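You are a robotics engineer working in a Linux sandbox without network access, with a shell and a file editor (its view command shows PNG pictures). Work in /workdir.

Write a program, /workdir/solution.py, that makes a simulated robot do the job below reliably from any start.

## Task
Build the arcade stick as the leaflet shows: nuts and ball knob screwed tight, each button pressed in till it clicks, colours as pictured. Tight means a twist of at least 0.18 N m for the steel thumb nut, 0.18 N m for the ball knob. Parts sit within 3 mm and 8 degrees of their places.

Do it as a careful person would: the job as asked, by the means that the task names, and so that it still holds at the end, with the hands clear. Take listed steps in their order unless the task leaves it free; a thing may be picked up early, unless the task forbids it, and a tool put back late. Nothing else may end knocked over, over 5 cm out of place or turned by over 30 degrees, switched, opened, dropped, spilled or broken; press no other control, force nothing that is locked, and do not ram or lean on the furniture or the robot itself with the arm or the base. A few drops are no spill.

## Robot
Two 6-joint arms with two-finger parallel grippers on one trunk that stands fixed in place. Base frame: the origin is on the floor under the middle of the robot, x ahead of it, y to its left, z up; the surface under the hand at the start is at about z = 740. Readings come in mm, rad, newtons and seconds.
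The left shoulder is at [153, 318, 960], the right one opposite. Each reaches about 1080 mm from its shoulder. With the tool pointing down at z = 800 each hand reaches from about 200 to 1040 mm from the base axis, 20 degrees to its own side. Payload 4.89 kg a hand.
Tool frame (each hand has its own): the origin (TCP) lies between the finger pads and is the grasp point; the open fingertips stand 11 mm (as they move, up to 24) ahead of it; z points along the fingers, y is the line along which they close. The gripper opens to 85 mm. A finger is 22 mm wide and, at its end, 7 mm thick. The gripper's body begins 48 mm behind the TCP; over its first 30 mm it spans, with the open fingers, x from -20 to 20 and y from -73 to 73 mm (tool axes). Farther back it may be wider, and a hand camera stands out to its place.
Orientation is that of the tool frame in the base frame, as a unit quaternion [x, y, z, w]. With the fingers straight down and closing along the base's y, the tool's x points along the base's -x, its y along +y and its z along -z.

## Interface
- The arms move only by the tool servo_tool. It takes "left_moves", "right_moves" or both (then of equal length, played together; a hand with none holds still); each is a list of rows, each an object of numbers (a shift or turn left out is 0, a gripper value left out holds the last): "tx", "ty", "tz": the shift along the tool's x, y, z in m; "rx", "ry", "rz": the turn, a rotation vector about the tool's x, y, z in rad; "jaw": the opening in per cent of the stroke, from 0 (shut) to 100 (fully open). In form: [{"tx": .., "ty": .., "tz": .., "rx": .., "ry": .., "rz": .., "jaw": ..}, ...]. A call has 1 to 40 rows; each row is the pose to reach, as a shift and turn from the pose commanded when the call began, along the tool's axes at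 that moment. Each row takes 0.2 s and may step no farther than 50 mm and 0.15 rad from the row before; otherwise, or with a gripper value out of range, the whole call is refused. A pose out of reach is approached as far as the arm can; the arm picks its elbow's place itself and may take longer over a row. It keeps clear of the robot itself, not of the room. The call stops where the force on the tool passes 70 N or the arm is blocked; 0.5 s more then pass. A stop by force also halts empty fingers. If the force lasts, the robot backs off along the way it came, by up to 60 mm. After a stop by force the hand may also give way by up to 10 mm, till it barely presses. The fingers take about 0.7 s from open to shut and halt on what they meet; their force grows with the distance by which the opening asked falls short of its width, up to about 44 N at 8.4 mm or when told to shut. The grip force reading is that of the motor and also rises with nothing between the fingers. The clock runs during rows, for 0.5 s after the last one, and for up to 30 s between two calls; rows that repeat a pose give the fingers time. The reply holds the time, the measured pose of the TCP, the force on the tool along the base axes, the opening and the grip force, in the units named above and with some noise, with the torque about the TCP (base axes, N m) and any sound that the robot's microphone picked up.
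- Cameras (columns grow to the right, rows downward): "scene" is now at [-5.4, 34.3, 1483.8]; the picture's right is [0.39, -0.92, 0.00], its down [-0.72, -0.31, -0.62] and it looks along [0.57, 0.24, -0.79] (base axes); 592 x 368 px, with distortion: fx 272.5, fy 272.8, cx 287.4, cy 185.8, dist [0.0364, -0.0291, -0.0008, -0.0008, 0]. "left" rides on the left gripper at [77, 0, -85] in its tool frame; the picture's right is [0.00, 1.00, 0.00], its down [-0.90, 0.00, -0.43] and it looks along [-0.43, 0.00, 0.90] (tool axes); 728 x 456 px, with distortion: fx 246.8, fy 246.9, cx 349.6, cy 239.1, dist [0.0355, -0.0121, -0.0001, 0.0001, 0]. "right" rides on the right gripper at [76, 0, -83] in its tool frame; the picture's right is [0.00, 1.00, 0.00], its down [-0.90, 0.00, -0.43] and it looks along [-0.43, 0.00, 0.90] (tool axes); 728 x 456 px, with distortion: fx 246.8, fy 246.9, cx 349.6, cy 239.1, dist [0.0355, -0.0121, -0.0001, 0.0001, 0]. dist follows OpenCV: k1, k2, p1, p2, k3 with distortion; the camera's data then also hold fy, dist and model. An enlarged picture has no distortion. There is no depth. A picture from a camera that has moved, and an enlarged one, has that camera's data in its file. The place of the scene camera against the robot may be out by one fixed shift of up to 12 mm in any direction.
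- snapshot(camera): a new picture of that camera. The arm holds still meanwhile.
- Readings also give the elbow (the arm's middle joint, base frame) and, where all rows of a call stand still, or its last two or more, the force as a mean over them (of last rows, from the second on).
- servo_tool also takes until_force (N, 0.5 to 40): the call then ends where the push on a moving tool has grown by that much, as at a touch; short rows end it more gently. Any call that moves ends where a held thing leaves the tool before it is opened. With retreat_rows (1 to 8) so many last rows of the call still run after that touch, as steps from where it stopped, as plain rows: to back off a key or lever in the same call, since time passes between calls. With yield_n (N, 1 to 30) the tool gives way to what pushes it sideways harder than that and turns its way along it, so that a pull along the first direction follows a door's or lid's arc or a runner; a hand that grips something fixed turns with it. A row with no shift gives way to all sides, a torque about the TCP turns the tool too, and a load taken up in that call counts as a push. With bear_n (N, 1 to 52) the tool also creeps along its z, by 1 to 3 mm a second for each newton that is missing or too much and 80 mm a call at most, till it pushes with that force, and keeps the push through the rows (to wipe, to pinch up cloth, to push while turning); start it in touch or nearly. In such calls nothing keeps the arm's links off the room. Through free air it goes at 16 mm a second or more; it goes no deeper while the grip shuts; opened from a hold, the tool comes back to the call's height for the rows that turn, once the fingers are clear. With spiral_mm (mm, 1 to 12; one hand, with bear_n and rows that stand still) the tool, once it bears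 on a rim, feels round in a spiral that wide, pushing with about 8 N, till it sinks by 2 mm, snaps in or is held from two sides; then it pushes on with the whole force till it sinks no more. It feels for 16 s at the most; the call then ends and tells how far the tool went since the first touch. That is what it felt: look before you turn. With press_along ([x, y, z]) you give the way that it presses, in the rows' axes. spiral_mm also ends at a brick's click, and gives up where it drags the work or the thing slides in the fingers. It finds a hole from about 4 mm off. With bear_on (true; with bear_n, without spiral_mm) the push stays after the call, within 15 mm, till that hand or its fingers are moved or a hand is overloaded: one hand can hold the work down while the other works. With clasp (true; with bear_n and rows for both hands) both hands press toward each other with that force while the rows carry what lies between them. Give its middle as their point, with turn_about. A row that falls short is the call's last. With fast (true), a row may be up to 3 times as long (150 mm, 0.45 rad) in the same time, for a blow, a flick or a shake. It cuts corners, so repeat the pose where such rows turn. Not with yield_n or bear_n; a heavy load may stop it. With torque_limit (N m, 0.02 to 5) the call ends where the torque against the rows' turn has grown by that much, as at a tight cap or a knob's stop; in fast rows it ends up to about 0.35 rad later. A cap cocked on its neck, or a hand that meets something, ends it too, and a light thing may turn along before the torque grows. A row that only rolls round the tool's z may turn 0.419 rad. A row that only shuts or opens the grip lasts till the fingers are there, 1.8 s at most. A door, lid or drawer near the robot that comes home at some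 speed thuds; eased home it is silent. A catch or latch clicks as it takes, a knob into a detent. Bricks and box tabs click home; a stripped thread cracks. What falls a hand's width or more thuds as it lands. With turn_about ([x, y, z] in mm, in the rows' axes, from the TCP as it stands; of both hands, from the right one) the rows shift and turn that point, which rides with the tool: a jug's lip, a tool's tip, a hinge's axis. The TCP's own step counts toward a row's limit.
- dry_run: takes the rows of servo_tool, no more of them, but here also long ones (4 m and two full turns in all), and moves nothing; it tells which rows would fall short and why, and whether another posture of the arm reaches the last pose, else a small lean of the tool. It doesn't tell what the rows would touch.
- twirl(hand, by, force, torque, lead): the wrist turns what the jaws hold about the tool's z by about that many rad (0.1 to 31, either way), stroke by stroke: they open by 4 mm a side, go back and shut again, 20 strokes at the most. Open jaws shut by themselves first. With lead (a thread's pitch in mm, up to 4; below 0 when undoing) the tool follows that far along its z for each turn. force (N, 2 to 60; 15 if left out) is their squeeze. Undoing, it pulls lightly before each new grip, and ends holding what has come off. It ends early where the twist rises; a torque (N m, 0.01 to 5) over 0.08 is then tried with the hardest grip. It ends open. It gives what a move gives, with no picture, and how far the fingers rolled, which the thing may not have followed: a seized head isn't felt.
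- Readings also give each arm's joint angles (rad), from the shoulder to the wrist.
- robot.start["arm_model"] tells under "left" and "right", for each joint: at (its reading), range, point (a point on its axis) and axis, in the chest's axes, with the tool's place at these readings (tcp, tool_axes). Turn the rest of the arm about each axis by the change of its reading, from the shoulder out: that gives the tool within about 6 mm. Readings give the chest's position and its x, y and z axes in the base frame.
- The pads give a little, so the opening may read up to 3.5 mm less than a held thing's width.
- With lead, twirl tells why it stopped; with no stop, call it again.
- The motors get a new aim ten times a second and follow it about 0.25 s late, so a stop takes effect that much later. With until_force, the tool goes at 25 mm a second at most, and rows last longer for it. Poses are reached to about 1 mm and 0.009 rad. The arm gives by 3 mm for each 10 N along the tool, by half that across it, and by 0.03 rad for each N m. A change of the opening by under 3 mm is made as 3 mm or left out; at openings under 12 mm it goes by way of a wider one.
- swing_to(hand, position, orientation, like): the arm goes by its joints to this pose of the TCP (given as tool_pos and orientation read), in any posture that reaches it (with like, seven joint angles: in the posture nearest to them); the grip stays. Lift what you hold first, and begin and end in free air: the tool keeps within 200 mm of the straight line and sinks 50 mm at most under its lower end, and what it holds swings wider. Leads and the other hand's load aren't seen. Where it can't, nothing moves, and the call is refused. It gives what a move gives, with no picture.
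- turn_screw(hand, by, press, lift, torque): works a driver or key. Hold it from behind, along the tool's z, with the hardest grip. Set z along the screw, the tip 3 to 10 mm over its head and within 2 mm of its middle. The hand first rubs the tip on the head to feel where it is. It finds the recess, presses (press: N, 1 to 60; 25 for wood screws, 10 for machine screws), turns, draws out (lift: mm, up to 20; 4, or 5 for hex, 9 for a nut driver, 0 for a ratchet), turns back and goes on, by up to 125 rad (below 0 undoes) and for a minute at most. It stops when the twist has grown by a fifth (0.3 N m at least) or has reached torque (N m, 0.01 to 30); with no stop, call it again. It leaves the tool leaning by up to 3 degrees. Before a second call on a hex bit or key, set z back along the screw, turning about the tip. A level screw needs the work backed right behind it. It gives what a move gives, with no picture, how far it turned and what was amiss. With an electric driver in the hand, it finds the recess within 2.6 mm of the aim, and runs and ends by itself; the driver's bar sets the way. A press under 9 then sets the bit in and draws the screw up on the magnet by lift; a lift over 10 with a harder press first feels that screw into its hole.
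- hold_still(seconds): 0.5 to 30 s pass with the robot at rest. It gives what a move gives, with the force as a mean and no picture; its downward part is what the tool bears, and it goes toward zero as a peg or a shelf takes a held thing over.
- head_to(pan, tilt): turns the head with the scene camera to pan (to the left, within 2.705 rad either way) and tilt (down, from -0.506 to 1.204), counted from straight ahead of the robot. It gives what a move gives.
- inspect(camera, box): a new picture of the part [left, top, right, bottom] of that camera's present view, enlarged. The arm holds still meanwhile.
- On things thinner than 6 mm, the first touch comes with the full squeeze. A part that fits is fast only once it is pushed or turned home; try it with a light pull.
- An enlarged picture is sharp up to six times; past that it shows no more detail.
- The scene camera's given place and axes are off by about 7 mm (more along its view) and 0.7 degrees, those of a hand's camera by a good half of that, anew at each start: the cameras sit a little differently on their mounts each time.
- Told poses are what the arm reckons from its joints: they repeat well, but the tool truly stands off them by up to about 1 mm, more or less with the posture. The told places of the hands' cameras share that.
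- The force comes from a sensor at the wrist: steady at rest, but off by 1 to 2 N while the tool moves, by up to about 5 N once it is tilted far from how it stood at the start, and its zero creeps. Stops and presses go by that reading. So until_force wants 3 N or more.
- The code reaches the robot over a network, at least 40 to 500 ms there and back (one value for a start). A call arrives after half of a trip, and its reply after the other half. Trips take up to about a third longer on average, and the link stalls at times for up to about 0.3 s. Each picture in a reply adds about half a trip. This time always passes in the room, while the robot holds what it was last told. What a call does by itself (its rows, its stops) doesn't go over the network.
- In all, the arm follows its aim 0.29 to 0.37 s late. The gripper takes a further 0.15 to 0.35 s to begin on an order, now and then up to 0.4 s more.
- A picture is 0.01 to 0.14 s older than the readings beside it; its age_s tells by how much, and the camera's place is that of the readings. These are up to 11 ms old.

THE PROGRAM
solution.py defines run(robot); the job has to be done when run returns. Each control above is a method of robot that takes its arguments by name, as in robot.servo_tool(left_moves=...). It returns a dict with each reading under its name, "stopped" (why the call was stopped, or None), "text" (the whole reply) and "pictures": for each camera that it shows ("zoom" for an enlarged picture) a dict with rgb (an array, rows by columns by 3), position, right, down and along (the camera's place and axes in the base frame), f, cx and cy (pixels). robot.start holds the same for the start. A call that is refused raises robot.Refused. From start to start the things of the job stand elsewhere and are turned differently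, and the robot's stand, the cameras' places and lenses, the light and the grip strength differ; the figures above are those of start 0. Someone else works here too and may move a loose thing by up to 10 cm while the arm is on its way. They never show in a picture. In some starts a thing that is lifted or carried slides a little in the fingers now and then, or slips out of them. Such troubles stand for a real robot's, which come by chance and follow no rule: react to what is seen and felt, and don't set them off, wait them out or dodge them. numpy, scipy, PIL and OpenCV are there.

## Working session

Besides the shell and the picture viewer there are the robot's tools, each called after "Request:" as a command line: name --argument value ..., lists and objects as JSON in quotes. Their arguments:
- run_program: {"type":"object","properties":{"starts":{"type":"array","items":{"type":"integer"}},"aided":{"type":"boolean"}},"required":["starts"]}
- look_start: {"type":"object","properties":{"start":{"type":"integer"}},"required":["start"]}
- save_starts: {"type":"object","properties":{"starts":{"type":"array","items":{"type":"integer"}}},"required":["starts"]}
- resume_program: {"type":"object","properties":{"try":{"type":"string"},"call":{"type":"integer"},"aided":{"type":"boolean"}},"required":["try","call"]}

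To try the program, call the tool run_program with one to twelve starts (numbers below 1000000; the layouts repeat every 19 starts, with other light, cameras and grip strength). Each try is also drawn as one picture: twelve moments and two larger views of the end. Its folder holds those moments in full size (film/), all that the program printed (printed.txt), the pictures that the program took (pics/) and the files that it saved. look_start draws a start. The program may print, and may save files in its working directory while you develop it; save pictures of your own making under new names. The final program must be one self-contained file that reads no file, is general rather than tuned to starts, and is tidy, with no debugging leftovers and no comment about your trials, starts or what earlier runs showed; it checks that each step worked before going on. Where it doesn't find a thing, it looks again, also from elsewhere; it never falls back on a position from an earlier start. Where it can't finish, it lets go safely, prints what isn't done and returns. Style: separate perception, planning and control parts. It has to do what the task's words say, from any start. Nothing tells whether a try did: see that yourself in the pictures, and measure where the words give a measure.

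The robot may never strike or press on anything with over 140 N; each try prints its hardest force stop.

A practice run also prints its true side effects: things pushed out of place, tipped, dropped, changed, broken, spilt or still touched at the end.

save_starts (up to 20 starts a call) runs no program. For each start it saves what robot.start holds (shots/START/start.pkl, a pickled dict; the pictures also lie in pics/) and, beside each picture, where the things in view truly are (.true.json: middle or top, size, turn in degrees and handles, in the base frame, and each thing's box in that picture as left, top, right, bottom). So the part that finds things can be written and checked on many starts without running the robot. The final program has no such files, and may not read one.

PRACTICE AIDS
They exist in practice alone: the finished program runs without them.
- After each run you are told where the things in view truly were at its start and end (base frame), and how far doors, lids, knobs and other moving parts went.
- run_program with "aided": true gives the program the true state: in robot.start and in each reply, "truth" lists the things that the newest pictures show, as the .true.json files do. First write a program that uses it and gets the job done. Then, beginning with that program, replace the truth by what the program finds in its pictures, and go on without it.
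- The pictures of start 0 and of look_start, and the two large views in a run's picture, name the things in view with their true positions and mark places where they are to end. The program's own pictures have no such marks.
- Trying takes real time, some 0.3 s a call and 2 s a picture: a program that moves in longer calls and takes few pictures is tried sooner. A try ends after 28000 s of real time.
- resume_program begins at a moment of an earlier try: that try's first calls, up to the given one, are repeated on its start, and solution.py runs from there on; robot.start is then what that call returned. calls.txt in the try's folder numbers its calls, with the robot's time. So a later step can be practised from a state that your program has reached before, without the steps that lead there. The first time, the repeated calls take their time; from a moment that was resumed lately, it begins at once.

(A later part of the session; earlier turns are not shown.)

```bash
cd /workdir; cat src/24_layout.py src/26_parts.py
```

```text
# ======================================================================================================================
# Perception: the board, the case, and the camera's place on the hand
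# ======================================================================================================================

PLAN_CELL = 4


def plan_view(view, z):
    """The picture as seen from straight above on a level plane: the plane's points, their colours, and which of them show."""
    x, y = np.meshgrid(np.arange(100, 1200, PLAN_CELL), np.arange(-400, 1150, PLAN_CELL), indexing="ij")
    points = np.stack([x, y, np.full(x.shape, z)], -1).astype(float)
    pixels = view.project(points).astype(np.float32)
    image = cv2.GaussianBlur(view.rgb.astype(np.float32), (0, 0), 0.3 * PLAN_CELL * view.f / (view.eye[2] - z) + 0.3)
    colours = cv2.remap(image, pixels[..., 0], pixels[..., 1], cv2.INTER_LINEAR, borderMode=cv2.BORDER_REPLICATE)
    return points, colours + 4, view.shows(points.reshape(-1, 3)).reshape(x.shape)


def match_pattern(points, signs, inside, reach, yaws, band):
    """Finds the level pose of a flat pattern in a plan view of signs: above 0 inside it, below 0 outside. Gives the pose and its merit from 0 to 1."""
    half = int((reach + band) / PLAN_CELL)
    signs = np.pad(signs, half).astype(np.float32)
    ticks = np.arange(-half, half + 1) * PLAN_CELL
    grid = np.stack(np.meshgrid(ticks, ticks, [0.0], indexing="ij"), -1)[:, :, 0]
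    best = (-1.0, None)
    for yaw in yaws:
        depth = inside(grid @ turn(UP * yaw))
        template = (np.tanh(depth / PLAN_CELL) * (abs(depth) < band)).astype(np.float32)
        halves = [template * (side * (grid @ heading(yaw)) > 0) for side in (-1, 1)]
        merits = [cv2.matchTemplate(signs, part, cv2.TM_CCORR) / abs(part).sum() for part in halves]
        merit = 0.5 * np.min(merits, 0) + 0.5 * np.mean(merits, 0)
        index = np.unravel_index(merit.argmax(), merit.shape)
        if merit[index] > best[0]:
            best = (float(merit[index]), level(points[index], yaw))
    return best[::-1]


def inside_panel(points):
    flat = points[..., :2]
    holes = [norm(flat - (x, y)) - r for x, y, r in HOLES]
    return np.min([-box_distance(flat, *CASE.box[:, :2]) - 2, box_distance(flat - STICK, -WINDOW, WINDOW)] + holes, 0)


def inside_open_mat(points):
    return np.minimum(-box_distance(points[..., :2], *MAT), box_distance(points[..., :2], *BOARD.box[:, :2]))


def find_case(view):
    """The white panel with its dark holes, or None."""
    points, colours, shown = plan_view(view, BOARD_Z + CASE.height - 3)
    light, window = np.log(colours.min(-1)) * shown, (9, 9)
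    surround = cv2.blur(light, window) / np.maximum(cv2.blur(shown.astype(np.float32), window), 1e-3)
    frame, merit = match_pattern(points, np.tanh((light - surround) / 0.16) * shown, inside_panel, CASE.radius, np.arange(0, 360, 4) * DEG, 12)
    return fit(CASE, frame, [view], (14, 10, 7, 4, 3), (10, 10, 4), (0.04, 0.04, 0.1)) if merit > 0.35 else None


def find_board(view, case):
    """The grey board in the middle of the blue mat, or None. The white panel tells the colour of the light."""
    blueness = lambda rgb: np.log(rgb[..., 2] / rgb[..., 0])
    points, colours, shown = plan_view(view, case[2, 3])
    white = np.median(blueness(colours)[shown & (inside_panel(apply(inverse(case), points)) > 6)])
    points, colours, shown = plan_view(view, BOARD_Z - 6)
    signs = np.tanh((blueness(colours) - white - 0.19) / 0.06) * shown
    frame, merit = match_pattern(points, signs, inside_open_mat, norm(MAT).max(), np.arange(-6, 6.1, 1) * DEG, 30)
    return shifted(frame, 6 * UP) if merit > 0.25 else None


def calibrate(views, case):
    """From several pictures of the panel: the camera's offset from its told place, and the case's pose."""
    sightings = []
    for view in views:
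        frame = fit(CASE, case, [view], (9, 6, 4, 2.5, 1.5, 1, 0.7), (10, 10, 10), (0.1, 0.1, 0.1))
        points, _, offset, trust = match_edges(CASE, frame, view, 1.0)
        points = points[(trust > 0.5) & (abs(offset) < 0.4)]
        if len(points) > 120:
            sightings.append((view, apply(inverse(frame), points), (view.project(points) - view.centre) / view.f))
    if len(sightings) < 4:
        raise Trouble("the panel was not seen well enough")

    def unpack(x):
        return pose(x[:3], turn(x[3:6] / 200)), case @ pose(x[6:9], turn(x[9:] / 200))

    def misses(x):
        fix, frame = unpack(x)
        local = [apply(inverse(view.told @ fix) @ frame, points) for view, points, _ in sightings]
        return np.concatenate([(p[:, :2] - seen * p[:, 2:]).ravel() for p, (_, _, seen) in zip(local, sightings)] + [0.2 * x[:6]])

    result = least_squares(misses, np.zeros(12), loss="soft_l1", f_scale=0.5)
    if np.median(abs(result.fun)) > 0.6:
        raise Trouble("the pictures of the panel do not agree")
    return unpack(result.x)


def find_leaflet(views, expected):
    """The pose of the foot of the leaflet, which leans behind the board, or None."""
    sheets = [fit(SHEET, expected @ pose(EY * y) @ SHEET_ON_FOOT, views, (14, 9, 6, 4, 2.5), (15, 15, 0.05), (1e-3, 1e-3, 0.05))
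              for y in range(-105, 106, 15)]
    best = max(sheets, key=lambda sheet: sum(support_of(SHEET, sheet, [view], 0.7) * len(visible_outline(SHEET, sheet, view)[0]) for view in views))
    return best @ inverse(SHEET_ON_FOOT) if support_of(SHEET, best, views, 0.7) > 0.55 else None


def refine_board(views, board):
    return fit(BOARD, board, views, (20, 12, 7, 4, 2.5, 1.5), (20, 20, 0.05), (1e-3, 1e-3, 0.03))


# ======================================================================================================================
# Perception: finding the parts and telling how they lie
# ======================================================================================================================

HUES = {"red": lambda r, g, b: (r > 1.9 * g) & (r > 1.7 * b),
        "yellow": lambda r, g, b: (g > 1.9 * b) & (r > 0.8 * g) & (r < 1.7 * g),
        "green": lambda r, g, b: (g > 1.4 * r) & (g > 1.2 * b),
        "blue": lambda r, g, b: (b > 1.62 * g) & (b > 2.2 * r)}
GOOD_MATCH, FAIR_MATCH = 0.75, 0.45


def lying(tilts, count=12, spins=(0,)):
    return [turn(UP * a * 2 * np.pi / count) @ turn(EY * tilt * DEG) @ turn(UP * spin * DEG)
            for tilt in tilts for a in range(count if tilt % 180 else 1) for spin in spins]


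def stable_tilts(kind):
    """The tilts in degrees at which a part rests on level ground."""
    return {LEVER: (0, 36, 95), NUT: (0, 90, 180), SLEEVE: (0, 90), WASHER: (0,), BALL: (0,)}.get(kind, (0, 84, 180))


def attitudes(kind):
    """The ways a part may lie: the usual ones, and the others."""
    if kind is LEVER:
        return lying([0], spins=range(0, 180, 5)), lying([20, 36], 36, (0, 90)) + lying([95], 24, (0, 90))
    leaning = {NUT: [25, 55, 125], SLEEVE: [30, 60], WASHER: [20, 40], BALL: []}.get(kind, [22, 45, 65, 125])
    return lying([0]), lying(stable_tilts(kind)[1:], 24) + lying(leaning)


def resting(shape, rotation, ground, view, pixel):
    """The pose of a shape that lies on level ground with its middle at that pixel."""
    height = ground - ((shape.hull - shape.middle) @ rotation[2]).min()
    return pose(view.on_level(pixel, height) - rotation @ shape.middle, rotation)


def settle(kind, frame, views, reaches=(2, 1.2, 0.7), sink=0.4):
    """Fits a part that lies on the table to the pictures. One that stands on end keeps its attitude."""
    shape = kind.shape
    if abs(frame[2, 2]) > 0.9999:
        return fit(shape, frame, views, reaches, (5, 5, sink), (1e-3, 1e-3, 0.1 if kind is LEVER else 1e-3))
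    ground = apply(frame, shape.hull)[:, 2].min()
    for stage in (reaches[:2], reaches[1:]):
        frame = resting(shape, frame[:3, :3], ground, views[0], views[0].project(apply(frame, shape.middle)))
        frame = fit(shape, frame, views, stage, (5, 5, 2 * sink), (0.2, 0.2, 0.2))
    return frame


def sharp_edges(view):
    """The pixels that lie on sharp edges, and the way each edge runs. The soft edges of shadows are left out."""
    image, tensors = np.sqrt(view.rgb.astype(np.float32) + 8), []
    for blur in (1.1, 3.3):
        gx, gy = (cv2.Sobel(cv2.GaussianBlur(image, (0, 0), blur), cv2.CV_32F, dx, 1 - dx, scale=1 / 8) for dx in (1, 0))
        tensors.append(((gx * gx).sum(2), (gx * gy).sum(2), (gy * gy).sum(2)))
    (xx, xy, yy), coarse = tensors
    across, slope = 0.5 * np.arctan2(2 * xy, xx - yy), np.hypot(xx - yy, 2 * xy) ** 0.5
    sharpness = (slope - np.sqrt(coarse[0] + coarse[2])) / (np.median(np.sqrt(xx + yy)) + 0.02)
    ridges = cv2.Canny(*(np.clip(3000 * slope * part(across), -3e4, 3e4).astype(np.int16) for part in (np.cos, np.sin)), 1, 2, L2gradient=True)
    _, chains = cv2.connectedComponents(((ridges > 0) & (sharpness > 2.0)).astype(np.uint8))
    rows, columns = np.nonzero(np.isin(chains, chains[sharpness > 3.5]) & (chains > 0))
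    return np.stack([columns, rows], 1), np.stack([-np.sin(across[rows, columns]), np.cos(across[rows, columns])], 1)


def agreement(pixels, ways, other_pixels, other_ways, slack, gap):
    """For each bit of a curve, from 0 to 1, how well it lies on another curve whose bits are up to gap apart."""
    if len(other_pixels) == 0:
        return np.zeros(len(pixels))
    features = [np.column_stack([p, 4 * w[:, 0] * w[:, 1], 2 * (w[:, 0] ** 2 - w[:, 1] ** 2)]) for p, w in ((pixels, ways), (other_pixels, other_ways))]
    nearest = cKDTree(features[1]).query(features[0])[1]
    offset, way = pixels - other_pixels[nearest], other_ways[nearest]
    aside = offset[:, 0] * way[:, 1] - offset[:, 1] * way[:, 0]
    return np.exp(-0.5 * (aside / slack) ** 2) * (abs((offset * way).sum(1)) < gap) * (abs((ways * way).sum(1)) > 0.82)


class Finder:
    """Explains the edges and colours of one picture by parts."""

    LEVEL, CELL, BINS, SPAN = 770.0, 0.8, 8, 330.0

    def __init__(self, view, room):
        self.view, self.room = view, room
        r, g, b = np.moveaxis(cv2.GaussianBlur(view.rgb.astype(np.float32), (0, 0), 1.2) + 4, -1, 0)
        self.hues = {name: test(r, g, b) for name, test in HUES.items()}
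        self.light = (r + g + b) / 3
        self.free = self.open_table()
        self.origin = view.on_level(view.size / 2, self.LEVEL)[:2] - self.SPAN
        self.pixels, self.ways = sharp_edges(view)
        self.keep(self.within(self.free))
        known = self.on_board_edge()
        self.background = self.pixels[known], self.ways[known]
        self.keep(~known)
        self.closeness = None

    def within(self, mask):
        return mask[self.pixels[:, 1], self.pixels[:, 0]]

    def keep(self, chosen):
        self.pixels, self.ways = self.pixels[chosen], self.ways[chosen]

    def open_table(self):
        """The pixels that show the mat or the board."""
        view, room = self.view, self.room
        points = view.on_level(np.stack(np.meshgrid(*(np.arange(1.5, size, 4) for size in view.size)), -1), TABLE_Z)
        local = room.on_board(points)
        free = ((local[..., :2] > MAT[0]) & (local[..., :2] < MAT[1])).all(-1) & (unit(view.eye - points)[..., 2] > 0.4)
        free &= view.shows(points.reshape(-1, 3), -5).reshape(free.shape)
        free = cv2.erode(cv2.resize(free.astype(np.uint8), tuple(view.size), interpolation=cv2.INTER_NEAREST), np.ones((5, 5), np.uint8)) > 0
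        free &= ~view.silhouette([room.leaflet_points()], 3)
        for shape, frame in room.case_solids():
            free &= ~view.covered_by(shape, frame, 2.5)
        return free

    def on_board_edge(self):
        """Which edges are those of the board and of the shadow at its foot."""
        found = np.zeros(len(self.pixels), bool)
        to_board = inverse(fit(BOARD, self.room.board, [self.view], (5, 3), (2, 2, 0.05), (1e-3, 1e-3, 0.004)))
        for z in (BOARD_Z, BOARD_Z - 4, BOARD_Z - 8, TABLE_Z):
            local, ahead = (apply(to_board, self.view.on_level(p, z))[:, :2] for p in (self.pixels, self.pixels + self.ways))
            outside, near = box_distance(local, *BOARD.box[:, :2]), abs(abs(local) - BOARD.box[1, :2]) < 7
            found |= (outside > -2.5) & (outside < (6 if z == TABLE_Z else 2.5)) & (near & (abs(unit(ahead - local)) < 0.3)).any(1)
        return found

    def cells(self, points):
        """Where the eye's rays through these points meet the finder's grid."""
        ray = points - self.view.eye
        return ((self.view.eye + ray * (self.LEVEL - self.view.eye[2]) / ray[..., 2:])[..., :2] - self.origin) / self.CELL

    def bins(self, start, end):
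        return np.round(np.arctan2(*(end - start).T[::-1]) * self.BINS / np.pi).astype(int) % self.BINS

    def closeness_maps(self):
        """For each direction, how close each cell of the grid lies to an edge that runs that way."""
        cells, ahead = (self.cells(self.view.on_level(p, self.LEVEL)) for p in (self.pixels, self.pixels + self.ways))
        bins, (x, y), size = self.bins(cells, ahead), np.round(cells).astype(int).T, int(2 * self.SPAN / self.CELL)
        maps = np.zeros((self.BINS, size, size), np.float32)
        steps = [(np.exp(-0.5 * (np.hypot(i, j) * self.CELL / 1.2) ** 2) * weight, i, j, aside)
                 for i in range(-3, 4) for j in range(-3, 4) for aside, weight in ((0, 1), (-1, 0.7), (1, 0.7))]
        for value, i, j, aside in sorted(steps):
            maps[(bins + aside) % self.BINS, np.clip(x + i, 0, size - 1), np.clip(y + j, 0, size - 1)] = value
        return maps

    def slide(self, shape, frame, reach):
        """Slides a shape over the table to where its outline meets most edges. Gives the share that does, and the pose."""
        points, tangents = shape.outline(apply(inverse(frame), self.view.eye))
        stride = 1 + len(points) // 90
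        points, tangents = apply(frame, points[::stride]), tangents[::stride] @ frame[:3, :3].T
        cells, span, step = self.cells(points), int(reach / self.CELL), 1 + int(reach > 25)
        bins, corner = self.bins(cells, self.cells(points + tangents)), np.round(cells).astype(int) - span
        inside = ((corner >= 0) & (corner + 2 * span < self.closeness.shape[1])).all(1)
        if not inside.any():
            return 0.0, frame
        windows = np.lib.stride_tricks.sliding_window_view(self.closeness, (2 * span + 1,) * 2, (1, 2))[..., ::step, ::step]
        shares = windows[bins[inside], corner[inside, 0], corner[inside, 1]].sum(0) / len(points)
        best = np.unravel_index(shares.argmax(), shares.shape)
        scale = (apply(frame, shape.middle)[2] - self.view.eye[2]) / (self.LEVEL - self.view.eye[2])
        return float(shares[best]), shifted(frame, np.append((np.array(best) * step - span) * self.CELL * scale, 0))

    def grounds(self, kind, pixel, reach):
        """The heights at which a part seen at this pixel may stand."""
        edge = box_distance(self.room.on_board(self.view.on_level(pixel, BOARD_Z + 10))[:2], *BOARD.box[:, :2])
        levels = [BOARD_Z] * bool(edge < reach + 12) + [TABLE_Z] * bool(edge > -reach - 12)
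        return levels + [BOARD_Z + STAND_TOP] * (kind is WASHER and BOARD_Z in levels)

    def judge(self, kind, frame):
        """The part in that pose, with the share of its outline that shows as edges and the length of edge that it explains."""
        view, thing = self.view, Thing(kind, frame)
        points, tangents = visible_outline(kind.shape, frame, view)
        pixels, scale = view.project(points), view.pixel_size(thing.middle)
        ways, slack = unit(view.project(points + 0.1 * tangents) - pixels), max(0.65 / scale, 1.2)
        shown = self.free[pixels[:, 1].astype(int), pixels[:, 0].astype(int)] & (agreement(pixels, ways, *self.background, 2, 2.5) < 0.5)
        if shown.sum() > max(10, 0.5 * len(points)):
            near = (abs(self.pixels - pixels.mean(0)) < np.ptp(pixels, axis=0)).all(1)
            edges = self.pixels[near], self.ways[near]
            thing.score = float(agreement(pixels[shown], ways[shown], *edges, slack, 2.5).mean())
            thing.evidence = thing.score * scale * float(agreement(*edges, pixels, ways, slack, 1 + 2.2 / scale).sum())
        return thing

    def likelihood(self, thing):
        """A weight for the way a part lies: it leans only where there is something to lean on."""
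        if thing.tilt < DEG or thing.kind is BALL:
            return 0.8 if thing.kind is WASHER and thing.frame[2, 3] < BOARD_Z + STAND_TOP / 2 else 1.0
        if min(abs(thing.tilt / DEG - tilt) for tilt in stable_tilts(thing.kind)) < 8:
            return 0.85 if thing.tilt < 150 * DEG else 0.75
        step = abs(box_distance(self.room.on_board(thing.middle)[:2], *BOARD.box[:, :2]))
        return 0.75 if min(step, CASE.distance(apply(inverse(self.room.case), thing.middle))) < thing.kind.shape.radius + 8 else 0.55

    def looks_right(self, thing):
        """Whether a part has the colour of its kind, shows well enough, and neither floats nor is sunk into the board."""
        shape, view = thing.kind.shape, self.view
        hull, covered = apply(thing.frame, shape.hull), view.covered_by(shape, thing.frame)
        if (covered & self.free).sum() < 0.6 * covered.sum() or view.shows(hull).mean() < 0.7:
            return False
        if not -3 < self.room.ground_distance(hull).min() < 3 + STAND_TOP * (thing.kind is WASHER):
            return False
        shares = {colour: mask[covered & self.free].mean() for colour, mask in self.hues.items()}
        if thing.kind.colour in HUES:
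            return shares[thing.kind.colour] >= max(0.2, *shares.values())
        around = view.covered_by(shape, thing.frame, 12) & ~view.covered_by(shape, thing.frame, 3)
        contrast = np.median(self.light[covered]) / np.median(self.light[around])
        return max(shares.values()) < 0.25 and {"white": contrast > 0.9, "black": contrast < 1.5}.get(thing.kind.colour, True)

    def explain(self, kinds, pixel, extent, length):
        """The part that best explains a patch of edges with this middle, extent and length, or None."""
        found = []
        for unusual in (0, 1):
            for kind in kinds:
                if kind is LEVER and unusual and extent < 70:
                    continue
                reach = float(np.clip(abs(extent / 2 - kind.shape.radius) + kind.shape.radius / 4 + 6, 10, 70))
                tries = [self.slide(kind.shape, resting(kind.shape, rotation, ground, self.view, pixel), reach)
                         for rotation in attitudes(kind)[unusual] for ground in self.grounds(kind, pixel, reach)]
                for share, frame in sorted(tries, key=lambda item: -item[0])[:6 if unusual else 3]:
                    if share > 0.28:
                        frame = settle(kind, self.slide(kind.shape, frame, 4)[1], [self.view], (3, 2, 1.2, 0.7)[kind is not LEVER:])
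                        thing = self.judge(kind, frame)
                        thing.evidence *= self.likelihood(thing)
                        if thing.score > FAIR_MATCH and thing.evidence > 2.2 * kind.shape.radius and self.looks_right(thing):
                            found.append(thing)
            found.sort(key=lambda thing: -thing.evidence)
            if found and found[0].score > GOOD_MATCH and found[0].evidence > 0.55 * length:
                break
        return found[0] if found else None

    def patches(self):
        """The clusters of edges that are big enough for a part, the biggest first: their edges, middle and extent."""
        mask = np.zeros(self.free.shape, np.uint8)
        mask[self.pixels[:, 1], self.pixels[:, 0]] = 1
        labels = cv2.connectedComponents(cv2.dilate(mask, np.ones((7, 7), np.uint8)))[1]
        labels = self.within(labels)
        counts = np.bincount(labels)
        for label in np.argsort(-counts)[:(counts > 30).sum()]:
            pixels = self.pixels[labels == label].astype(np.float32)
            middle, radius = cv2.minEnclosingCircle(pixels)
            scale = self.view.pixel_size(self.view.on_level(np.array(middle), self.LEVEL))
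            if min(cv2.minAreaRect(pixels)[1]) * scale > 11.5 and len(pixels) * scale > 40:
                yield labels == label, np.array(middle), 2 * radius * scale

    def suspects(self, patch, extent):
        """The kinds whose size and colour fit a patch of edges."""
        inside = cv2.fillConvexPoly(np.zeros(self.free.shape, np.uint8), cv2.convexHull(self.pixels[patch].astype(np.int32)), 1) > 0
        shares = {colour: mask[inside & self.free].mean() for colour, mask in self.hues.items()}
        plain = sum(shares.values()) < 0.35 or extent > 62
        return [kind for kind in KINDS if extent > min(kind.shape.radius, 20) and (shares[kind.colour] > 0.04 if kind.colour in HUES else plain)]

    def parts(self, near=None, within=0.0):
        """The parts that the picture shows, and what else stands there; if asked, only those near a point."""
        things, others, rest = [], [], copy.copy(self)
        rest.closeness = rest.closeness_maps()
        while True:
            patch, pixel, extent = next(rest.patches(), (None, None, None))
            if patch is None:
                return things + [other for other in others if all(thing.distance(other.middle) > 20 for thing in things)]
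            point, thing = self.view.on_level(pixel, BOARD_Z + 10), None
            length = patch.sum() * self.view.pixel_size(point)
            wanted = near is None or norm((point - near)[:2]) < within + extent / 2
            if wanted:
                thing = rest.explain(rest.suspects(patch, extent), pixel, extent, length)
            covered = thing and self.view.covered_by(thing.kind.shape, thing.frame, 2.5)
            if thing and rest.within(covered)[patch].any():
                things.append(self.rated(thing))
                rest.free = rest.free & ~covered
                rest.keep(~rest.within(covered))
                rest.closeness = rest.closeness_maps()
                continue
            if wanted and 18 < extent < 70 and length > 2.2 * extent:
                others.append(Thing(UNKNOWN, resting(UNKNOWN.shape, np.eye(3), float(self.room.ground(point)), self.view, pixel)))
            rest.keep(~patch)

    def shown_share(self, thing):
        covered = self.view.covered_by(thing.kind.shape, thing.frame)
        return (covered & self.free).sum() / max(covered.sum(), 1) * self.view.shows(apply(thing.frame, thing.kind.shape.hull)).mean()

    def rated(self, thing):
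        """The part with the trust it deserves, and for a ball the way its hole faces."""
        if thing.kind is BALL:
            thing.frame = with_hole(thing.frame, [self.view], self.room)
        thing.trust = thing.score * self.likelihood(thing) ** 0.5 * self.shown_share(thing) - 0.3 * self.view.pixel_size(thing.middle) + 0.15
        return thing

    def shows_nothing_at(self, thing):
        edges = self.within(self.view.covered_by(thing.kind.shape, thing.frame, 2)).sum() * self.view.pixel_size(thing.middle)
        return self.shown_share(thing) > 0.8 and edges < 2.2 * thing.kind.shape.radius

    def overlap(self, a, b):
        """Whether two sightings claim the same bit of the picture or of the table."""
        if any(one.distance(other.middle) < 3 or one.distance(apply(other.frame, other.kind.shape.hull)).min() < -4 for one, other in ((a, b), (b, a))):
            return True
        masks = [self.view.covered_by(thing.kind.shape, thing.frame) for thing in (a, b)]
        return norm(a.middle - b.middle) < 90 and (masks[0] & masks[1]).sum() > 0.5 * max(min(mask.sum() for mask in masks), 50)

    def revised(self, known, **where):
        """A list of sightings, brought up to date by this picture."""
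        known = [thing for thing in known if thing.kind is STAND or not self.shows_nothing_at(thing)]
        for thing in self.parts(**where):
            rivals = [other for other in known if norm(thing.middle - other.middle) < 90 and self.overlap(thing, other)]
            stands = [other for other in rivals if other.kind is STAND]
            if (thing.kind is WASHER or not stands) and all(thing.trust > other.trust - 0.12 for other in rivals):
                known = [other for other in known if other not in rivals or other in stands] + [thing]
        return known


def with_hole(frame, views, room):
    """The pose of a ball, turned so that its hole lies where a picture shows it."""
    shape, sightings = BALL.shape, []
    centre = apply(frame, shape.middle)
    for view in views:
        scale = view.pixel_size(centre)
        disc = lambda mm: cv2.getStructuringElement(cv2.MORPH_ELLIPSE, (int(mm / scale) | 1,) * 2)
        inside = cv2.erode(view.covered_by(shape, frame).astype(np.uint8), disc(2.5)) > 0
        red = cv2.GaussianBlur(view.rgb[..., 0].astype(np.float32), (0, 0), 0.8) + 4
        matt = cv2.morphologyEx(red, cv2.MORPH_OPEN, disc(1.5)) * inside
        around = cv2.morphologyEx(np.where(inside, matt, cv2.dilate(matt, disc(3))), cv2.MORPH_CLOSE, disc(8))
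        dark = (red < 0.75 * np.minimum(around, cv2.medianBlur(view.rgb[..., 0].copy(), int(11 / scale) | 1) + 4.0)) & inside
        _, _, stats, middles = cv2.connectedComponentsWithStats(dark.astype(np.uint8))
        sightings += [(area * scale ** 2, view, middle) for area, middle in zip(stats[1:, 4], middles[1:]) if 4 < area * scale ** 2 < 45]
    if not sightings:
        return frame
    _, view, pixel = max(sightings, key=lambda sighting: sighting[0])
    ray = view.ray(pixel)
    aside = view.eye + ray * (ray @ (centre - view.eye)) - centre
    foot = aside - ray * np.sqrt(max(shape.middle[2] ** 2 - aside @ aside, 0))
    return resting(shape, turn(swing(UP, -unit(foot))), float(room.ground(centre)), view, view.project(centre))


def fit_in_fingers(load, view):
    """A held part as the picture shows it. It may have slid or swung between the pads, but not across them."""
    shape, results = load.kind.shape, []
    spin = 0.1 if load.kind is LEVER else 1e-3
    for x, z, pitch in ((0, 0, 0), (0, 4, 0), (0, 8, 0), (4, 0, 0), (-4, 0, 0), (0, 2, 0.2), (0, 2, -0.2)):
        guess = view.tool @ shifted(turned_about(load.frame, EY * pitch, UP * fingertip(view.opening)), [x, 0, z])
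        frame = fit(shape, guess, [view], (3, 2, 1.2, 0.7, 0.5), (2, 0.3, 1.5), (0.01, 1e-3 if load.kind is BALL else 0.1, spin), view.tool[:3, :3])
        results.append(Thing(load.kind, inverse(view.tool) @ frame, support_of(shape, frame, [view])))
    return max(results, key=lambda result: result.score - 0.01 * norm(result.middle - load.middle))


def confirm(thing, finders):
    """The part as two pictures together show it, or None where they do not agree."""
    first, second = finders
    views, results, pixel = [first.view, second.view], [], first.view.project(thing.middle)
    guesses = [thing] + [other for other in second.parts(thing.middle, 12) if other.kind is not UNKNOWN and second.overlap(thing, other)]
    if thing.kind not in (LEVER, BALL):
        guesses += [Thing(thing.kind, resting(thing.kind.shape, np.eye(3), ground, first.view, pixel)) for ground in first.grounds(thing.kind, pixel, 0)]
    for guess in guesses:
        frame = settle(guess.kind, fit(guess.kind.shape, guess.frame, views, (5, 3), (5, 5, 0.3), (1e-3, 1e-3, 1e-3)), views)
        verdicts = [finder.judge(guess.kind, frame) for finder in finders]
        result = Thing(guess.kind, frame, min(v.score for v in verdicts), sum(v.evidence for v in verdicts), thing.trust)
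        if result.score > FAIR_MATCH - 0.05 and first.looks_right(result):
            results.append(result)
    return max(results, key=lambda result: result.evidence * first.likelihood(result), default=None)
```

```bash
cd /workdir; cat src/30_plan.py src/40_arm.py
```

```text
# ======================================================================================================================
# Planning: what the arm can reach, what is in its way, and the poses to look, take and put from
# ======================================================================================================================

DOWN = np.diag([-1.0, 1.0, -1.0])
CAMERA = np.array([77.0, 0, -85])
LOOK = np.array([-np.sin(8 * DEG), 0, np.cos(8 * DEG)])
APPROACH, RELEASE, STEEPEST = 50.0, 6.0, 62 * DEG


def tool_axes(yaw, lean=np.zeros(3)):
    """Fingers down, the camera on the side away from yaw, and then leant by a rotation vector."""
    return turn(lean) @ turn(UP * yaw) @ DOWN


def yaw_and_lean(tool):
    lean = swing(-UP, tool[:3, 2])
    return yaw_of(turn(-lean) @ tool[:3, :3] @ DOWN), lean


def leg(start, goal, long_way=False, step=45.0, turn_step=0.125):
    """Evenly spaced poses from just after start up to goal."""
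    (yaw0, lean0), (yaw1, lean1) = yaw_and_lean(start), yaw_and_lean(goal)
    spin = wrapped(yaw1 - yaw0)
    spin -= long_way * np.sign(spin) * 2 * np.pi
    shift = goal[:3, 3] - start[:3, 3]
    count = int(max(1, np.ceil(norm(shift) / step), np.ceil((abs(spin) + norm(lean1 - lean0)) / turn_step)))
    return [pose(start[:3, 3] + shift * s, tool_axes(yaw0 + spin * s, lean0 + (lean1 - lean0) * s)) for s in np.arange(1, count + 1) / count]


def hand_points(opening):
    """Points on the hand in the tool frame, and the room that each of them needs."""
    fingers = np.vstack([box_surface(low, high, 6 if i < 4 else 10) for i, (low, high) in enumerate(finger_boxes(opening))])
    bulk = np.vstack([box_surface(low, high, 20) for low, high in (
        ((-20, -73, -100), (20, 73, -42)), ((-55, -17, -120), (-30, 17, -83)), ((30, -15, -115), (97, 15, -83)))])
    return np.vstack([fingers, bulk]), np.concatenate([np.zeros(len(fingers)), np.full(len(bulk), 5.0)])


def ways_to_hold(kind, hold, put_tilt):
    """Yields a price and the part's pose in the tool frame, for each way the pads can hold it and still put it down at that tilt."""
    tip, (points, needs) = fingertip(hold.width), hand_points(hold.width)
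    side = UP * np.linspace(-hold.span, hold.span, 7)[:, None]
    for pitch in [0] if put_tilt is None else [pitch for pitch in range(-165, 180, 15) if abs(abs(pitch) - put_tilt) * DEG < STEEPEST]:
        rotation = turn(EY * pitch * DEG) @ DOWN
        lean = (pitch - np.sign(pitch) * (put_tilt or 0)) * DEG
        up = turn(EY * lean) @ -UP
        for share, aside in ((share, aside) for share in (1, 0.6, 0.3, 0) for aside in ((0, -3.5, 3.5) if pitch else (0,))):
            contact = np.array([aside, 0, tip - share * hold.depth])
            frame = pose(contact - rotation[:, 2] * hold.height, rotation)
            x, _, z = (contact + side @ rotation.T).T
            inset = np.sort(np.clip(np.minimum(11 - abs(x), tip - z), 0, 4.5))[-3:].mean()
            footroom = (points @ up - needs).min() - (apply(frame, kind.shape.hull) @ up).min()
            if inset > 1.1 and (put_tilt is None or footroom > 0.25):
                yield 0.5 * (4.5 - inset) + 0.3 * (1 - share) + 0.03 * abs(aside) + 3 * (1 - np.cos(lean)) + 0.3 * (put_tilt is not None and footroom < 1.2), frame


class Kinematics:
    """An arm whose shoulder turns about the vertical and carries a plane two-link chain with an offset wrist."""

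    ELBOW_RANGE, TWIST_LIMIT = (0.25, 2.85), 2.97
    RADII = np.array([40, 44, 46, 48, 46, 46, 52, 48, 52, 50, 48, 48, 48, 50, 52, 70, 70]) + 12.0

    def __init__(self, model, chest):
        points, axes = np.array(model["point"]) + chest, np.array(model["axis"])
        self.shoulder = points[0]
        self.upper_offset, self.fore_offset, self.hand_offset = (points[[1, 4, 5]] - self.shoulder) @ axes[1]
        self.upper, self.fore = norm(np.cross(points[3] - points[1], axes[1])), norm(points[4] - points[3])
        self.link = (points[6] - points[5]) @ axes[5]
        self.hand = (np.array(model["tcp"]) + chest - points[5]) @ -axes[6]

    def solve(self, tools, margin=0.0):
        """For each tool pose: whether it is in reach, the last joint's angle, and the centres of spheres that cover the arm."""
        tcp, x, y, z = (tools[:, :3, i] for i in (3, 0, 1, 2))
        hub = tcp - self.hand * z
        out = hub - self.shoulder
        bearing = np.arctan2(out[:, 1], out[:, 0]) - np.arcsin(np.clip(self.hand_offset / norm(out[:, :2]), -1, 1))
        ahead = np.stack([np.cos(bearing), np.sin(bearing), 0 * bearing], 1)
        side = np.cross(UP, ahead)
        link = unit(np.cross(z, side))
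        inner = hub - self.link * link
        reach, rise = ((inner - self.shoulder) * ahead).sum(1), inner[:, 2] - self.shoulder[2]
        bend = np.arccos(np.clip((reach ** 2 + rise ** 2 - self.upper ** 2 - self.fore ** 2) / (2 * self.upper * self.fore), -1, 1))
        lift = np.arctan2(reach, rise) - np.arctan2(self.fore * np.sin(bend), self.upper + self.fore * np.cos(bend))
        twist = np.arctan2(-(y * link).sum(1), -(x * link).sum(1))
        elbow = self.shoulder + self.upper * (np.sin(lift)[:, None] * ahead + np.cos(lift)[:, None] * UP) + self.fore_offset * side
        wrist = inner + (self.fore_offset - self.hand_offset) * side
        forearm = [wrist + (elbow - wrist) * share for share in (0.15, 0.3, 0.45, 0.6, 0.8)]
        centres = np.stack([tcp - z * back for back in (115, 150, 190, 242, 280)]
                           + [(hub + inner) / 2, inner, (inner + wrist) / 2, wrist, wrist + 25 * side] + forearm
                           + [elbow, elbow + (self.upper_offset - self.fore_offset) * side], 1)
        ends = np.stack([tcp + 85 * x - 99 * z, tcp - 60 * z, tcp], 1)
        folded = (norm(ends[:, :, None] - centres[:, None, 8:]) - self.RADII[8:] < np.array([[20], [60], [40]]) + 60 * margin).any((1, 2))
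        reached = ((bend > self.ELBOW_RANGE[0] + margin) & (bend < self.ELBOW_RANGE[1] - margin) & (abs(twist) < self.TWIST_LIMIT - margin)
                   & (reach > 50 + 200 * margin) & (abs((z * side).sum(1)) < 0.94 - margin / 2) & (z[:, 2] < -0.25) & ~folded)
        return reached, twist, centres


class Room:
    """What stands on and around the table. The fixed things are measured from the middle of the board."""

    WALL_AHEAD, WALL_LEFT = 380.0, 580.0
    SILL, CLUTTER = ((330, -410, 810), (500, 320, 870)), ((-400, -1500, 700), (400, -570, 800))
    LEAFLET_FOOT, LEAFLET_DEPTH, LEAFLET_TOP = (172.0, 0, -7.5), 165.0, 262.0
    GROUND_GIVE = 1.5

    def __init__(self, board, case):
        self.board, self.case = board, case
        self.leaflet, self.leaflet_doubt = board @ pose(self.LEAFLET_FOOT), np.array([25.0, 100.0])
        self.loose, self.fitted = [], []

    def on_board(self, points):
        """The points as measured from the middle of the board, with their true heights."""
        return apply(inverse(self.board), points) + UP * self.board[2, 3]

    def ground(self, points):
        local = self.on_board(points)
        return np.where((abs(local[..., :2]) < BOARD.box[1, :2]).all(-1), BOARD_Z, TABLE_Z)

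    def ground_distance(self, points):
        return np.minimum(points[..., 2] - TABLE_Z, box_distance(apply(inverse(self.board), points), BOARD.box[0] - 50 * UP, BOARD.box[1]))

    def leaflet_distance(self, points):
        x, y, z = np.moveaxis(apply(inverse(self.leaflet), points), -1, 0)
        face = (x + self.leaflet_doubt[0]) * SHEET_ON_FOOT[0, 2] + z * SHEET_ON_FOOT[2, 2]
        return np.max([face, abs(y) - SHEET.box[1, 1] - self.leaflet_doubt[1], z - self.LEAFLET_TOP], 0)

    def leaflet_points(self):
        """Points that fill the space of the leaflet and its prop."""
        slope = SHEET_ON_FOOT[0, 0] / SHEET_ON_FOOT[2, 0]
        return apply(self.leaflet, [(x, y, z) for z in np.linspace(-5, self.LEAFLET_TOP, 12) for x in (slope * z, self.LEAFLET_DEPTH)
                                    for y in np.linspace(-1, 1, 9) * SHEET.box[1, 1]])

    def case_solids(self):
        return ([(CASE, self.case)] + [(STUD, self.case @ pose((*stud, 0))) for stud in STUDS]
                + [(place.kind.shape, self.case @ place.frame) for place in self.fitted])

    def distance(self, points, ignore=None, horizon=30.0, ground=True):
        """How far each point is from the nearest solid, up to a horizon."""
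        flat = points.reshape(-1, 3)
        local = self.on_board(flat)
        gaps = np.min([self.leaflet_distance(flat), self.WALL_AHEAD - local[:, 0], self.WALL_LEFT - local[:, 1], box_distance(local, *self.SILL),
                       box_distance(local, *self.CLUTTER)] + [self.ground_distance(flat) + self.GROUND_GIVE] * ground, 0)
        low = np.flatnonzero(flat[:, 2] < self.case[2, 3] + 80 + horizon)
        for shape, frame in self.case_solids() + [(t.kind.shape, t.frame) for t in self.loose if t is not ignore]:
            near = low[norm(flat[low] - frame[:3, 3]) < np.hypot(shape.radius, shape.height) + horizon]
            if len(near):
                gaps[near] = np.minimum(gaps[near], shape.distance(apply(inverse(frame), flat[near])))
        return np.minimum(gaps, horizon).reshape(points.shape[:-1])

    def screen(self):
        """The case as something that blocks the view."""
        return self.case, CASE.box - [15 * UP, UP]

    def hides(self, points, eye):
        frame, box = self.screen()
        return behind_box(apply(inverse(frame), points), apply(inverse(frame), eye), *box)


@dataclass
class Grip:
    """A way to take a part: the tool's pose and the opening on the way there, and the tilt to put it down at if it cannot be fitted so."""
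    tool: np.ndarray
    hold: Hold
    opening: float
    cost: float
    put_tilt: float = None


class Planner:
    """Chooses poses and paths for the working arm."""

    def __init__(self, kinematics, room):
        self.kinematics, self.room = kinematics, room

    def clearance(self, tools, opening, load=None, ignore=None, margin=0.12):
        """For each tool pose the least gap between the room and the arm with what it holds; minus infinity out of reach."""
        tools = np.asarray(tools)
        reached, _, centres = self.kinematics.solve(tools, margin)
        gaps = np.full(len(tools), -np.inf)
        points, needs = hand_points(opening)
        if load is not None:
            points, needs = np.vstack([points, apply(load.frame, load.kind.shape.hull)]), np.pad(needs, (0, len(load.kind.shape.hull)))
        if reached.any():
            world = points @ tools[reached, :3, :3].transpose(0, 2, 1) + tools[reached, None, :3, 3]
            gaps[reached] = np.minimum((self.room.distance(world, ignore) - needs).min(1),
                                       (self.room.distance(centres[reached], ignore, 110) - self.kinematics.RADII).min(1))
        return gaps

    def effort(self, start, tools):
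        """A rough measure of the time from one pose to others."""
        tools = np.asarray(tools)
        twists = self.kinematics.solve(np.concatenate([[start], tools]))[1]
        return norm(tools[:, :3, 3] - start[:3, 3]) / 2000 + abs(twists[1:] - twists[0]) / 12

    def route(self, start, goal, opening, load=None):
        """Poses that lead from start to goal, as low and as straight as the room allows."""
        ends = np.clip(self.clearance([start, goal], opening, load, margin=-0.1), -8, None)
        top, centre = max(start[2, 3], goal[2, 3]), self.kinematics.shoulder + 430 * EX
        for rise, pull in ((None, 0), (0, 0), (30, 0), (70, 0), (130, 0), (70, 120), (150, 120), (230, 0), (230, 200)):
            stops = [start, goal] if rise is None else [
                shifted(end, UP * (top + rise - end[2, 3]) + pull * unit((centre - end[:3, 3]) * [1, 1, 0])) for end in (start, goal)]
            for long_way in (False, True):
                legs = [(start, stops[0], False), (*stops, long_way), (stops[1], goal, False)]
                legs = [(a, b, way) for a, b, way in legs if not np.allclose(a, b, atol=1e-3)] or [(start, goal, False)]
                fine = np.array([p for a, b, way in legs for p in leg(a, b, way, 20)])
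                reached, twists, _ = self.kinematics.solve(np.concatenate([[start], fine]))
                if not reached[1:].all() or (abs(np.diff(twists)) > 0.6).any():
                    continue
                wanted = np.min([np.full(len(fine), 16)] + [gap + 0.2 * norm(fine[:, :3, 3] - end[:3, 3]) for gap, end in zip(ends, (start, goal))], 0)
                if (self.clearance(fine, opening, load, margin=0) > wanted - 0.5).all():
                    return [p for a, b, way in legs for p in leg(a, b, way)]
        raise Trouble("there is no clear path for the hand")

    def viewpoint(self, start, target, distance, sight=UP, yaw=None, opening=60):
        """A tool pose whose camera sees the target from about that direction, and with about that yaw."""
        base = swing(UP, sight)
        leans = [np.zeros(3)] + [heading(a * np.pi / 4) * tilt * DEG for tilt in (13, 26, 40) for a in range(8)]
        yaws = np.arange(12) * np.pi / 6 + (yaw_and_lean(start)[0] if yaw is None else yaw)
        rotations = np.array([turn(base) @ turn(lean) for lean in leans])[:, None] @ np.array([tool_axes(y) for y in yaws])
        rotations = rotations.reshape(-1, 3, 3)
        tools = np.array([pose(target - rotation @ (CAMERA + distance * LOOK), rotation) for rotation in rotations])
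        costs = np.repeat(norm(np.array(leans)), len(yaws)) * 2 + self.effort(start, tools)
        if yaw is not None:
            costs += np.tile(abs(wrapped(yaws - yaw)), len(leans))
        for batch in np.array_split(np.argsort(costs), 10):
            for tool in tools[batch][self.clearance(tools[batch], opening) > 20]:
                if not self.room.hides(target[None], apply(tool, CAMERA))[0]:
                    return tool
        raise Trouble("there is no place to look from")

    def grips(self, start, thing, put_tilt):
        """The best few ways to take a part that is to be put down at that tilt or, with None, to be fitted."""
        kind, axis = thing.kind, thing.frame[:3, 2]
        base = pose(thing.frame[:3, 3], turn(swing(UP, axis)) @ turn(UP * (np.arctan2(axis[1], axis[0]) if thing.tilt > DEG else yaw_of(thing.frame))))
        spins, options = np.array([base @ level((0, 0, 0), a * np.pi / 12) for a in range(24)]), []
        for hold in kind.holds[:1] if put_tilt is None else kind.holds:
            for price, frame in ways_to_hold(kind, hold, put_tilt):
                tools = spins @ inverse(frame)
                tools = tools[(tools[:, 2, 2] < -np.cos(STEEPEST)) & self.kinematics.solve(tools, 0.12)[0]]
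                costs = price + self.effort(start, tools) + 3 * (1 + tools[:, 2, 2])
                options += [Grip(tool, hold, hold.width, cost, put_tilt) for tool, cost in zip(tools, costs)]
        found, least = [], Room.GROUND_GIVE + 0.1
        for grip in sorted(options, key=lambda grip: grip.cost)[:1500]:
            if len(found) >= 8 and grip.cost > sorted(other.cost for other in found)[7]:
                break
            if self.clearance([grip.tool], grip.hold.width + 4)[0] < least:
                continue
            path = [along(grip.tool, -back) for back in (0, 10, 25, APPROACH)]
            hidden = self.room.hides(thing.middle[None] - 8 * UP, apply(path[-1], CAMERA))[0]
            for spare, price in ((16, 0), (8, 0.3), (4.5, 0.9)):
                gaps = self.clearance(path, grip.hold.width + spare, ignore=thing)
                if gaps.min() > least:
                    found.append(replace(grip, opening=grip.hold.width + spare, cost=grip.cost + price + hidden + 1.5 * max(1 - gaps.min() / 7, 0)))
                    break
        return sorted(found, key=lambda grip: grip.cost)[:8]

    def pick(self, start, thing, place=None):
        """How to take a part: so that it can be fitted in its place at once, or else so that it can be put down in a better way."""
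        kind, tilt = thing.kind, thing.tilt / DEG
        if place is not None and tilt < (30 if kind is not BALL else 1):
            for grip in self.grips(start, thing, None):
                if self.seat(grip.tool, held(thing, grip.tool), grip.hold, place) is not None:
                    return grip
        lying_tilt = 90 if kind is BALL else next((t for t in stable_tilts(kind) if 80 < t < 100), None)
        for put_tilt in [0] * (tilt < 115) + [lying_tilt] * (lying_tilt is not None and tilt > 40):
            for grip in self.grips(start, thing, put_tilt):
                if self.put_down(grip.tool, held(thing, grip.tool), grip.hold, put_tilt, thing) is not None:
                    return grip
        raise Trouble(f"the {kind.name} lies where the fingers cannot take it")

    def spots(self, kind, near, ignore):
        """Free level spots that are handy for the arm, the best first."""
        local = np.stack(np.meshgrid(np.arange(-260, 131, 20.0), np.arange(-440, 441, 20.0), [0.0]), -1).reshape(-1, 3)
        points = apply(self.room.board, local)
        points[:, 2] = self.room.ground(points)
        gaps = self.room.distance(points + 15 * UP, ignore, 160, ground=False) - kind.shape.radius
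        steps = abs(box_distance(local[:, :2], *BOARD.box[:, :2])) - min(kind.shape.radius, 32)
        reach = norm((points - self.kinematics.shoulder)[:, :2])
        costs = np.maximum(abs(reach - 560) - 110, 0) / 150 + norm(points - near) / 600 - np.minimum(gaps, 90) / 60 - np.minimum(steps, 45) / 60
        return points[[i for i in np.argsort(costs) if gaps[i] > 25 and steps[i] > 8]]

    def put_down(self, start, load, hold, tilt, ignore=None, least=Room.GROUND_GIVE):
        """The tool pose that lays the held part on a free spot at that tilt, with that least gap to the hand, or None."""
        shape = load.kind.shape
        rotations = np.array(lying([tilt], 12, range(0, 360, 15)))
        rotations = rotations[(rotations @ load.frame[:3, :3].T)[:, 2, 2] < -np.cos(STEEPEST + 8 * DEG)]
        for spot in self.spots(load.kind, start[:3, 3], ignore)[:60:5] if len(rotations) else ():
            tools = np.array([pose(spot - r @ shape.middle - UP * ((shape.hull - shape.middle) @ r[2]).min(), r) for r in rotations]) @ inverse(load.frame)
            gaps = np.min([self.clearance(tools, hold.width, ignore=ignore)]
                          + [self.clearance([along(tool, -back) for tool in tools], hold.width + 14, ignore=ignore) for back in (0, APPROACH)], 0)
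            if gaps.max() > least:
                costs = self.effort(start, tools) + 3 * (1 + tools[:, 2, 2]) + np.clip(1 - gaps / 10, 0, 2) + 99 * (gaps <= least)
                return tools[np.argmin(costs)]
        return None

    def seat(self, start, load, hold, place, keep_yaw=False):
        """The tool pose that has the held part as deep in its place as the fingers can go, or None."""
        goal = self.room.case @ place.frame
        spins = np.array([0, np.pi]) if place.kind is LEVER else yaw_of(inverse(goal) @ start @ load.frame) + np.arange(24) * np.pi / 12
        tools = np.array([goal @ level((0, 0, 0), spin) @ inverse(load.frame) for spin in spins])
        if keep_yaw:
            tools = tools[[np.argmax(tools[:, :3, 0] @ start[:3, 0])]]
        rises = np.arange(0, place.caught - place.z - 1, 1.5)
        options = np.array([shifted(tool, goal[:3, 2] * rise) for tool in tools for rise in rises])
        above = self.clearance([shifted(tool, goal[:3, 2] * (place.entry - place.z + 25)) for tool in tools], hold.width, margin=0.12 * (not keep_yaw))
        gaps = np.minimum(self.clearance(options, hold.width + RELEASE, margin=0.12 * (not keep_yaw)), np.repeat(above, len(rises)))
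        off_panel = norm(apply(inverse(self.room.case), options[:, :3, 3] + options[:, :3, 0] * CAMERA[0])[:, :2])
        costs = np.tile(rises, len(tools)) / 8 + 1.5 * np.clip(1 - gaps / 4, 0, 1) + self.effort(start, options) + off_panel / 300
        return options[np.argmin(costs + 99 * (gaps < 1))] if gaps.max() >= 1 else None


def held(thing, tool):
    """A part as it sits in the fingers."""
    return Thing(thing.kind, inverse(tool) @ thing.frame)


def gripped(thing, tool, hold):
    """A part as it sits in the fingers once the pads have centred it and laid its side flat."""
    frame = held(thing, tool).frame
    contact = apply(frame, UP * hold.height)
    if thing.kind is not BALL:
        frame = turned_about(frame, swing(frame[:3, 2], frame[:3, 2] * [1, 0, 1]), contact)
    return Thing(thing.kind, shifted(frame, -contact[1] * EY))


# ======================================================================================================================
# Control: moving one arm and taking pictures with its camera
# ======================================================================================================================

STROKE, SQUEEZE, PITCH = 85.0, 5.0, 1.0


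class Arm:
    """One arm, with its latest readings."""

    def __init__(self, robot, side):
        self.robot, self.side, self.clicks = robot, side, 0
        self.note(robot.start)
        picture = robot.start["pictures"][side]
        self.mount, self.fix = inverse(self.tool) @ told_camera(picture), np.eye(4)
        self.focal, self.centre = float(picture["f"]), np.array([picture["cx"], picture["cy"]], float)
        self.picture_size = np.array(picture["rgb"].shape[1::-1])

    def note(self, reply):
        read = lambda name: np.array(reply[f"{self.side}_{name}"], float)
        self.tool = pose(read("tool_pos"), Rotation.from_quat(read("orientation")).as_matrix())
        self.opening, self.force, self.stopped = float(read("grip_width")), read("wrist_force"), reply["stopped"]
        self.twist = float(read("joint angles")[6])
        self.clicks += any(line.startswith("heard") and "snap" in line for line in reply["text"].splitlines())

    def servo(self, rows, **options):
        """Plays rows, and tells whether all of them ran."""
        self.note(self.robot.servo_tool(**{f"{self.side}_moves": rows}, **options))
        return not self.stopped

    def follow(self, poses, opening=None, **options):
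        """Moves the tool through closely spaced poses, and tells whether it got to the end."""
        while len(poses):
            rows = []
            for goal in poses[:40]:
                step = inverse(self.tool) @ goal
                if rows and norm(rotvec_of(step)) > 2.0:
                    break
                rows.append(dict(zip(("tx", "ty", "tz", "rx", "ry", "rz"), map(float, [*step[:3, 3] / 1000, *rotvec_of(step)]))))
            if opening is not None:
                rows[0]["jaw"] = 100 * opening / STROKE
            if not self.servo(rows, **options):
                return False
            poses = poses[len(rows):]
            if len(poses):
                poses = leg(self.tool, poses[0]) + list(poses[1:])
        return True

    def is_at(self, goal, tolerance):
        step = inverse(self.tool) @ goal
        return norm(step[:3, 3]) < tolerance and norm(rotvec_of(step)) < 0.006 + tolerance / 200

    def move(self, goal, tolerance=3.0, opening=None):
        """A straight move through free air, repeated for what is left till the tool is there."""
        for _ in range(3):
            if not self.follow(leg(self.tool, goal), opening):
                raise Trouble(self.stopped)
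            if self.is_at(goal, tolerance):
                return
        if not self.is_at(goal, max(tolerance, 2.0)):
            raise Trouble("the hand did not get where it was sent")

    def feel(self, goal, force, step=4.0, **options):
        """A slow straight move that ends at a touch. Tells how far from the goal it ended."""
        self.follow(leg(self.tool, goal, step=step), until_force=force, **options)
        return float(norm(goal[:3, 3] - self.tool[:3, 3]))

    def set_opening(self, opening):
        self.servo([{"jaw": 100 * float(np.clip(opening, 0, STROKE)) / STROKE}])

    def holds(self, width):
        return abs(self.opening - width) < SQUEEZE / 2

    def bear(self, force, direction, **options):
        """Pushes with a steady force for a moment."""
        self.servo([{"tz": 0.0}] * 10, bear_n=force, press_along=list(map(float, direction @ self.tool[:3, :3])), **options)

    def twirl(self, radians, torque):
        """Turns the screw part between the fingers along its thread. Tells how far it should have gone, and whether the twist reached that torque."""
        reply = self.robot.twirl(hand=self.side, by=float(radians), torque=torque, lead=PITCH * float(np.sign(radians)))
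        self.note(reply)
        return PITCH * abs(float(reply["fingers rolled"])) / (2 * np.pi), "rose to the torque" in (self.stopped or "")

    def picture(self, centre, half_height):
        """An undistorted picture of that part of the camera's view."""
        half = np.minimum(max(half_height, self.picture_size[1] / 12) * self.picture_size / self.picture_size[1], self.picture_size / 2)
        centre = np.clip(centre, half, self.picture_size - half)
        box = [int(round(edge)) for edge in (*(centre - half), *(centre + half))]
        return View(self.robot.inspect(camera=self.side, box=box)["pictures"]["zoom"], self.mount, self.fix, self.opening)

    def whole_view(self):
        return self.picture(self.picture_size / 2, self.picture_size[1] / 2)

    def wide_view(self):
        """All that the camera sees above the fingers."""
        half_height = (self.centre[1] + 20) / 2
        return self.picture(np.array([self.centre[0], half_height]), half_height)

    def close_view(self, point, radius):
        local = apply(inverse(self.tool @ self.mount @ self.fix), point)
        return self.picture(self.centre + self.focal * local[:2] / local[2], self.focal * radius / local[2])
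```

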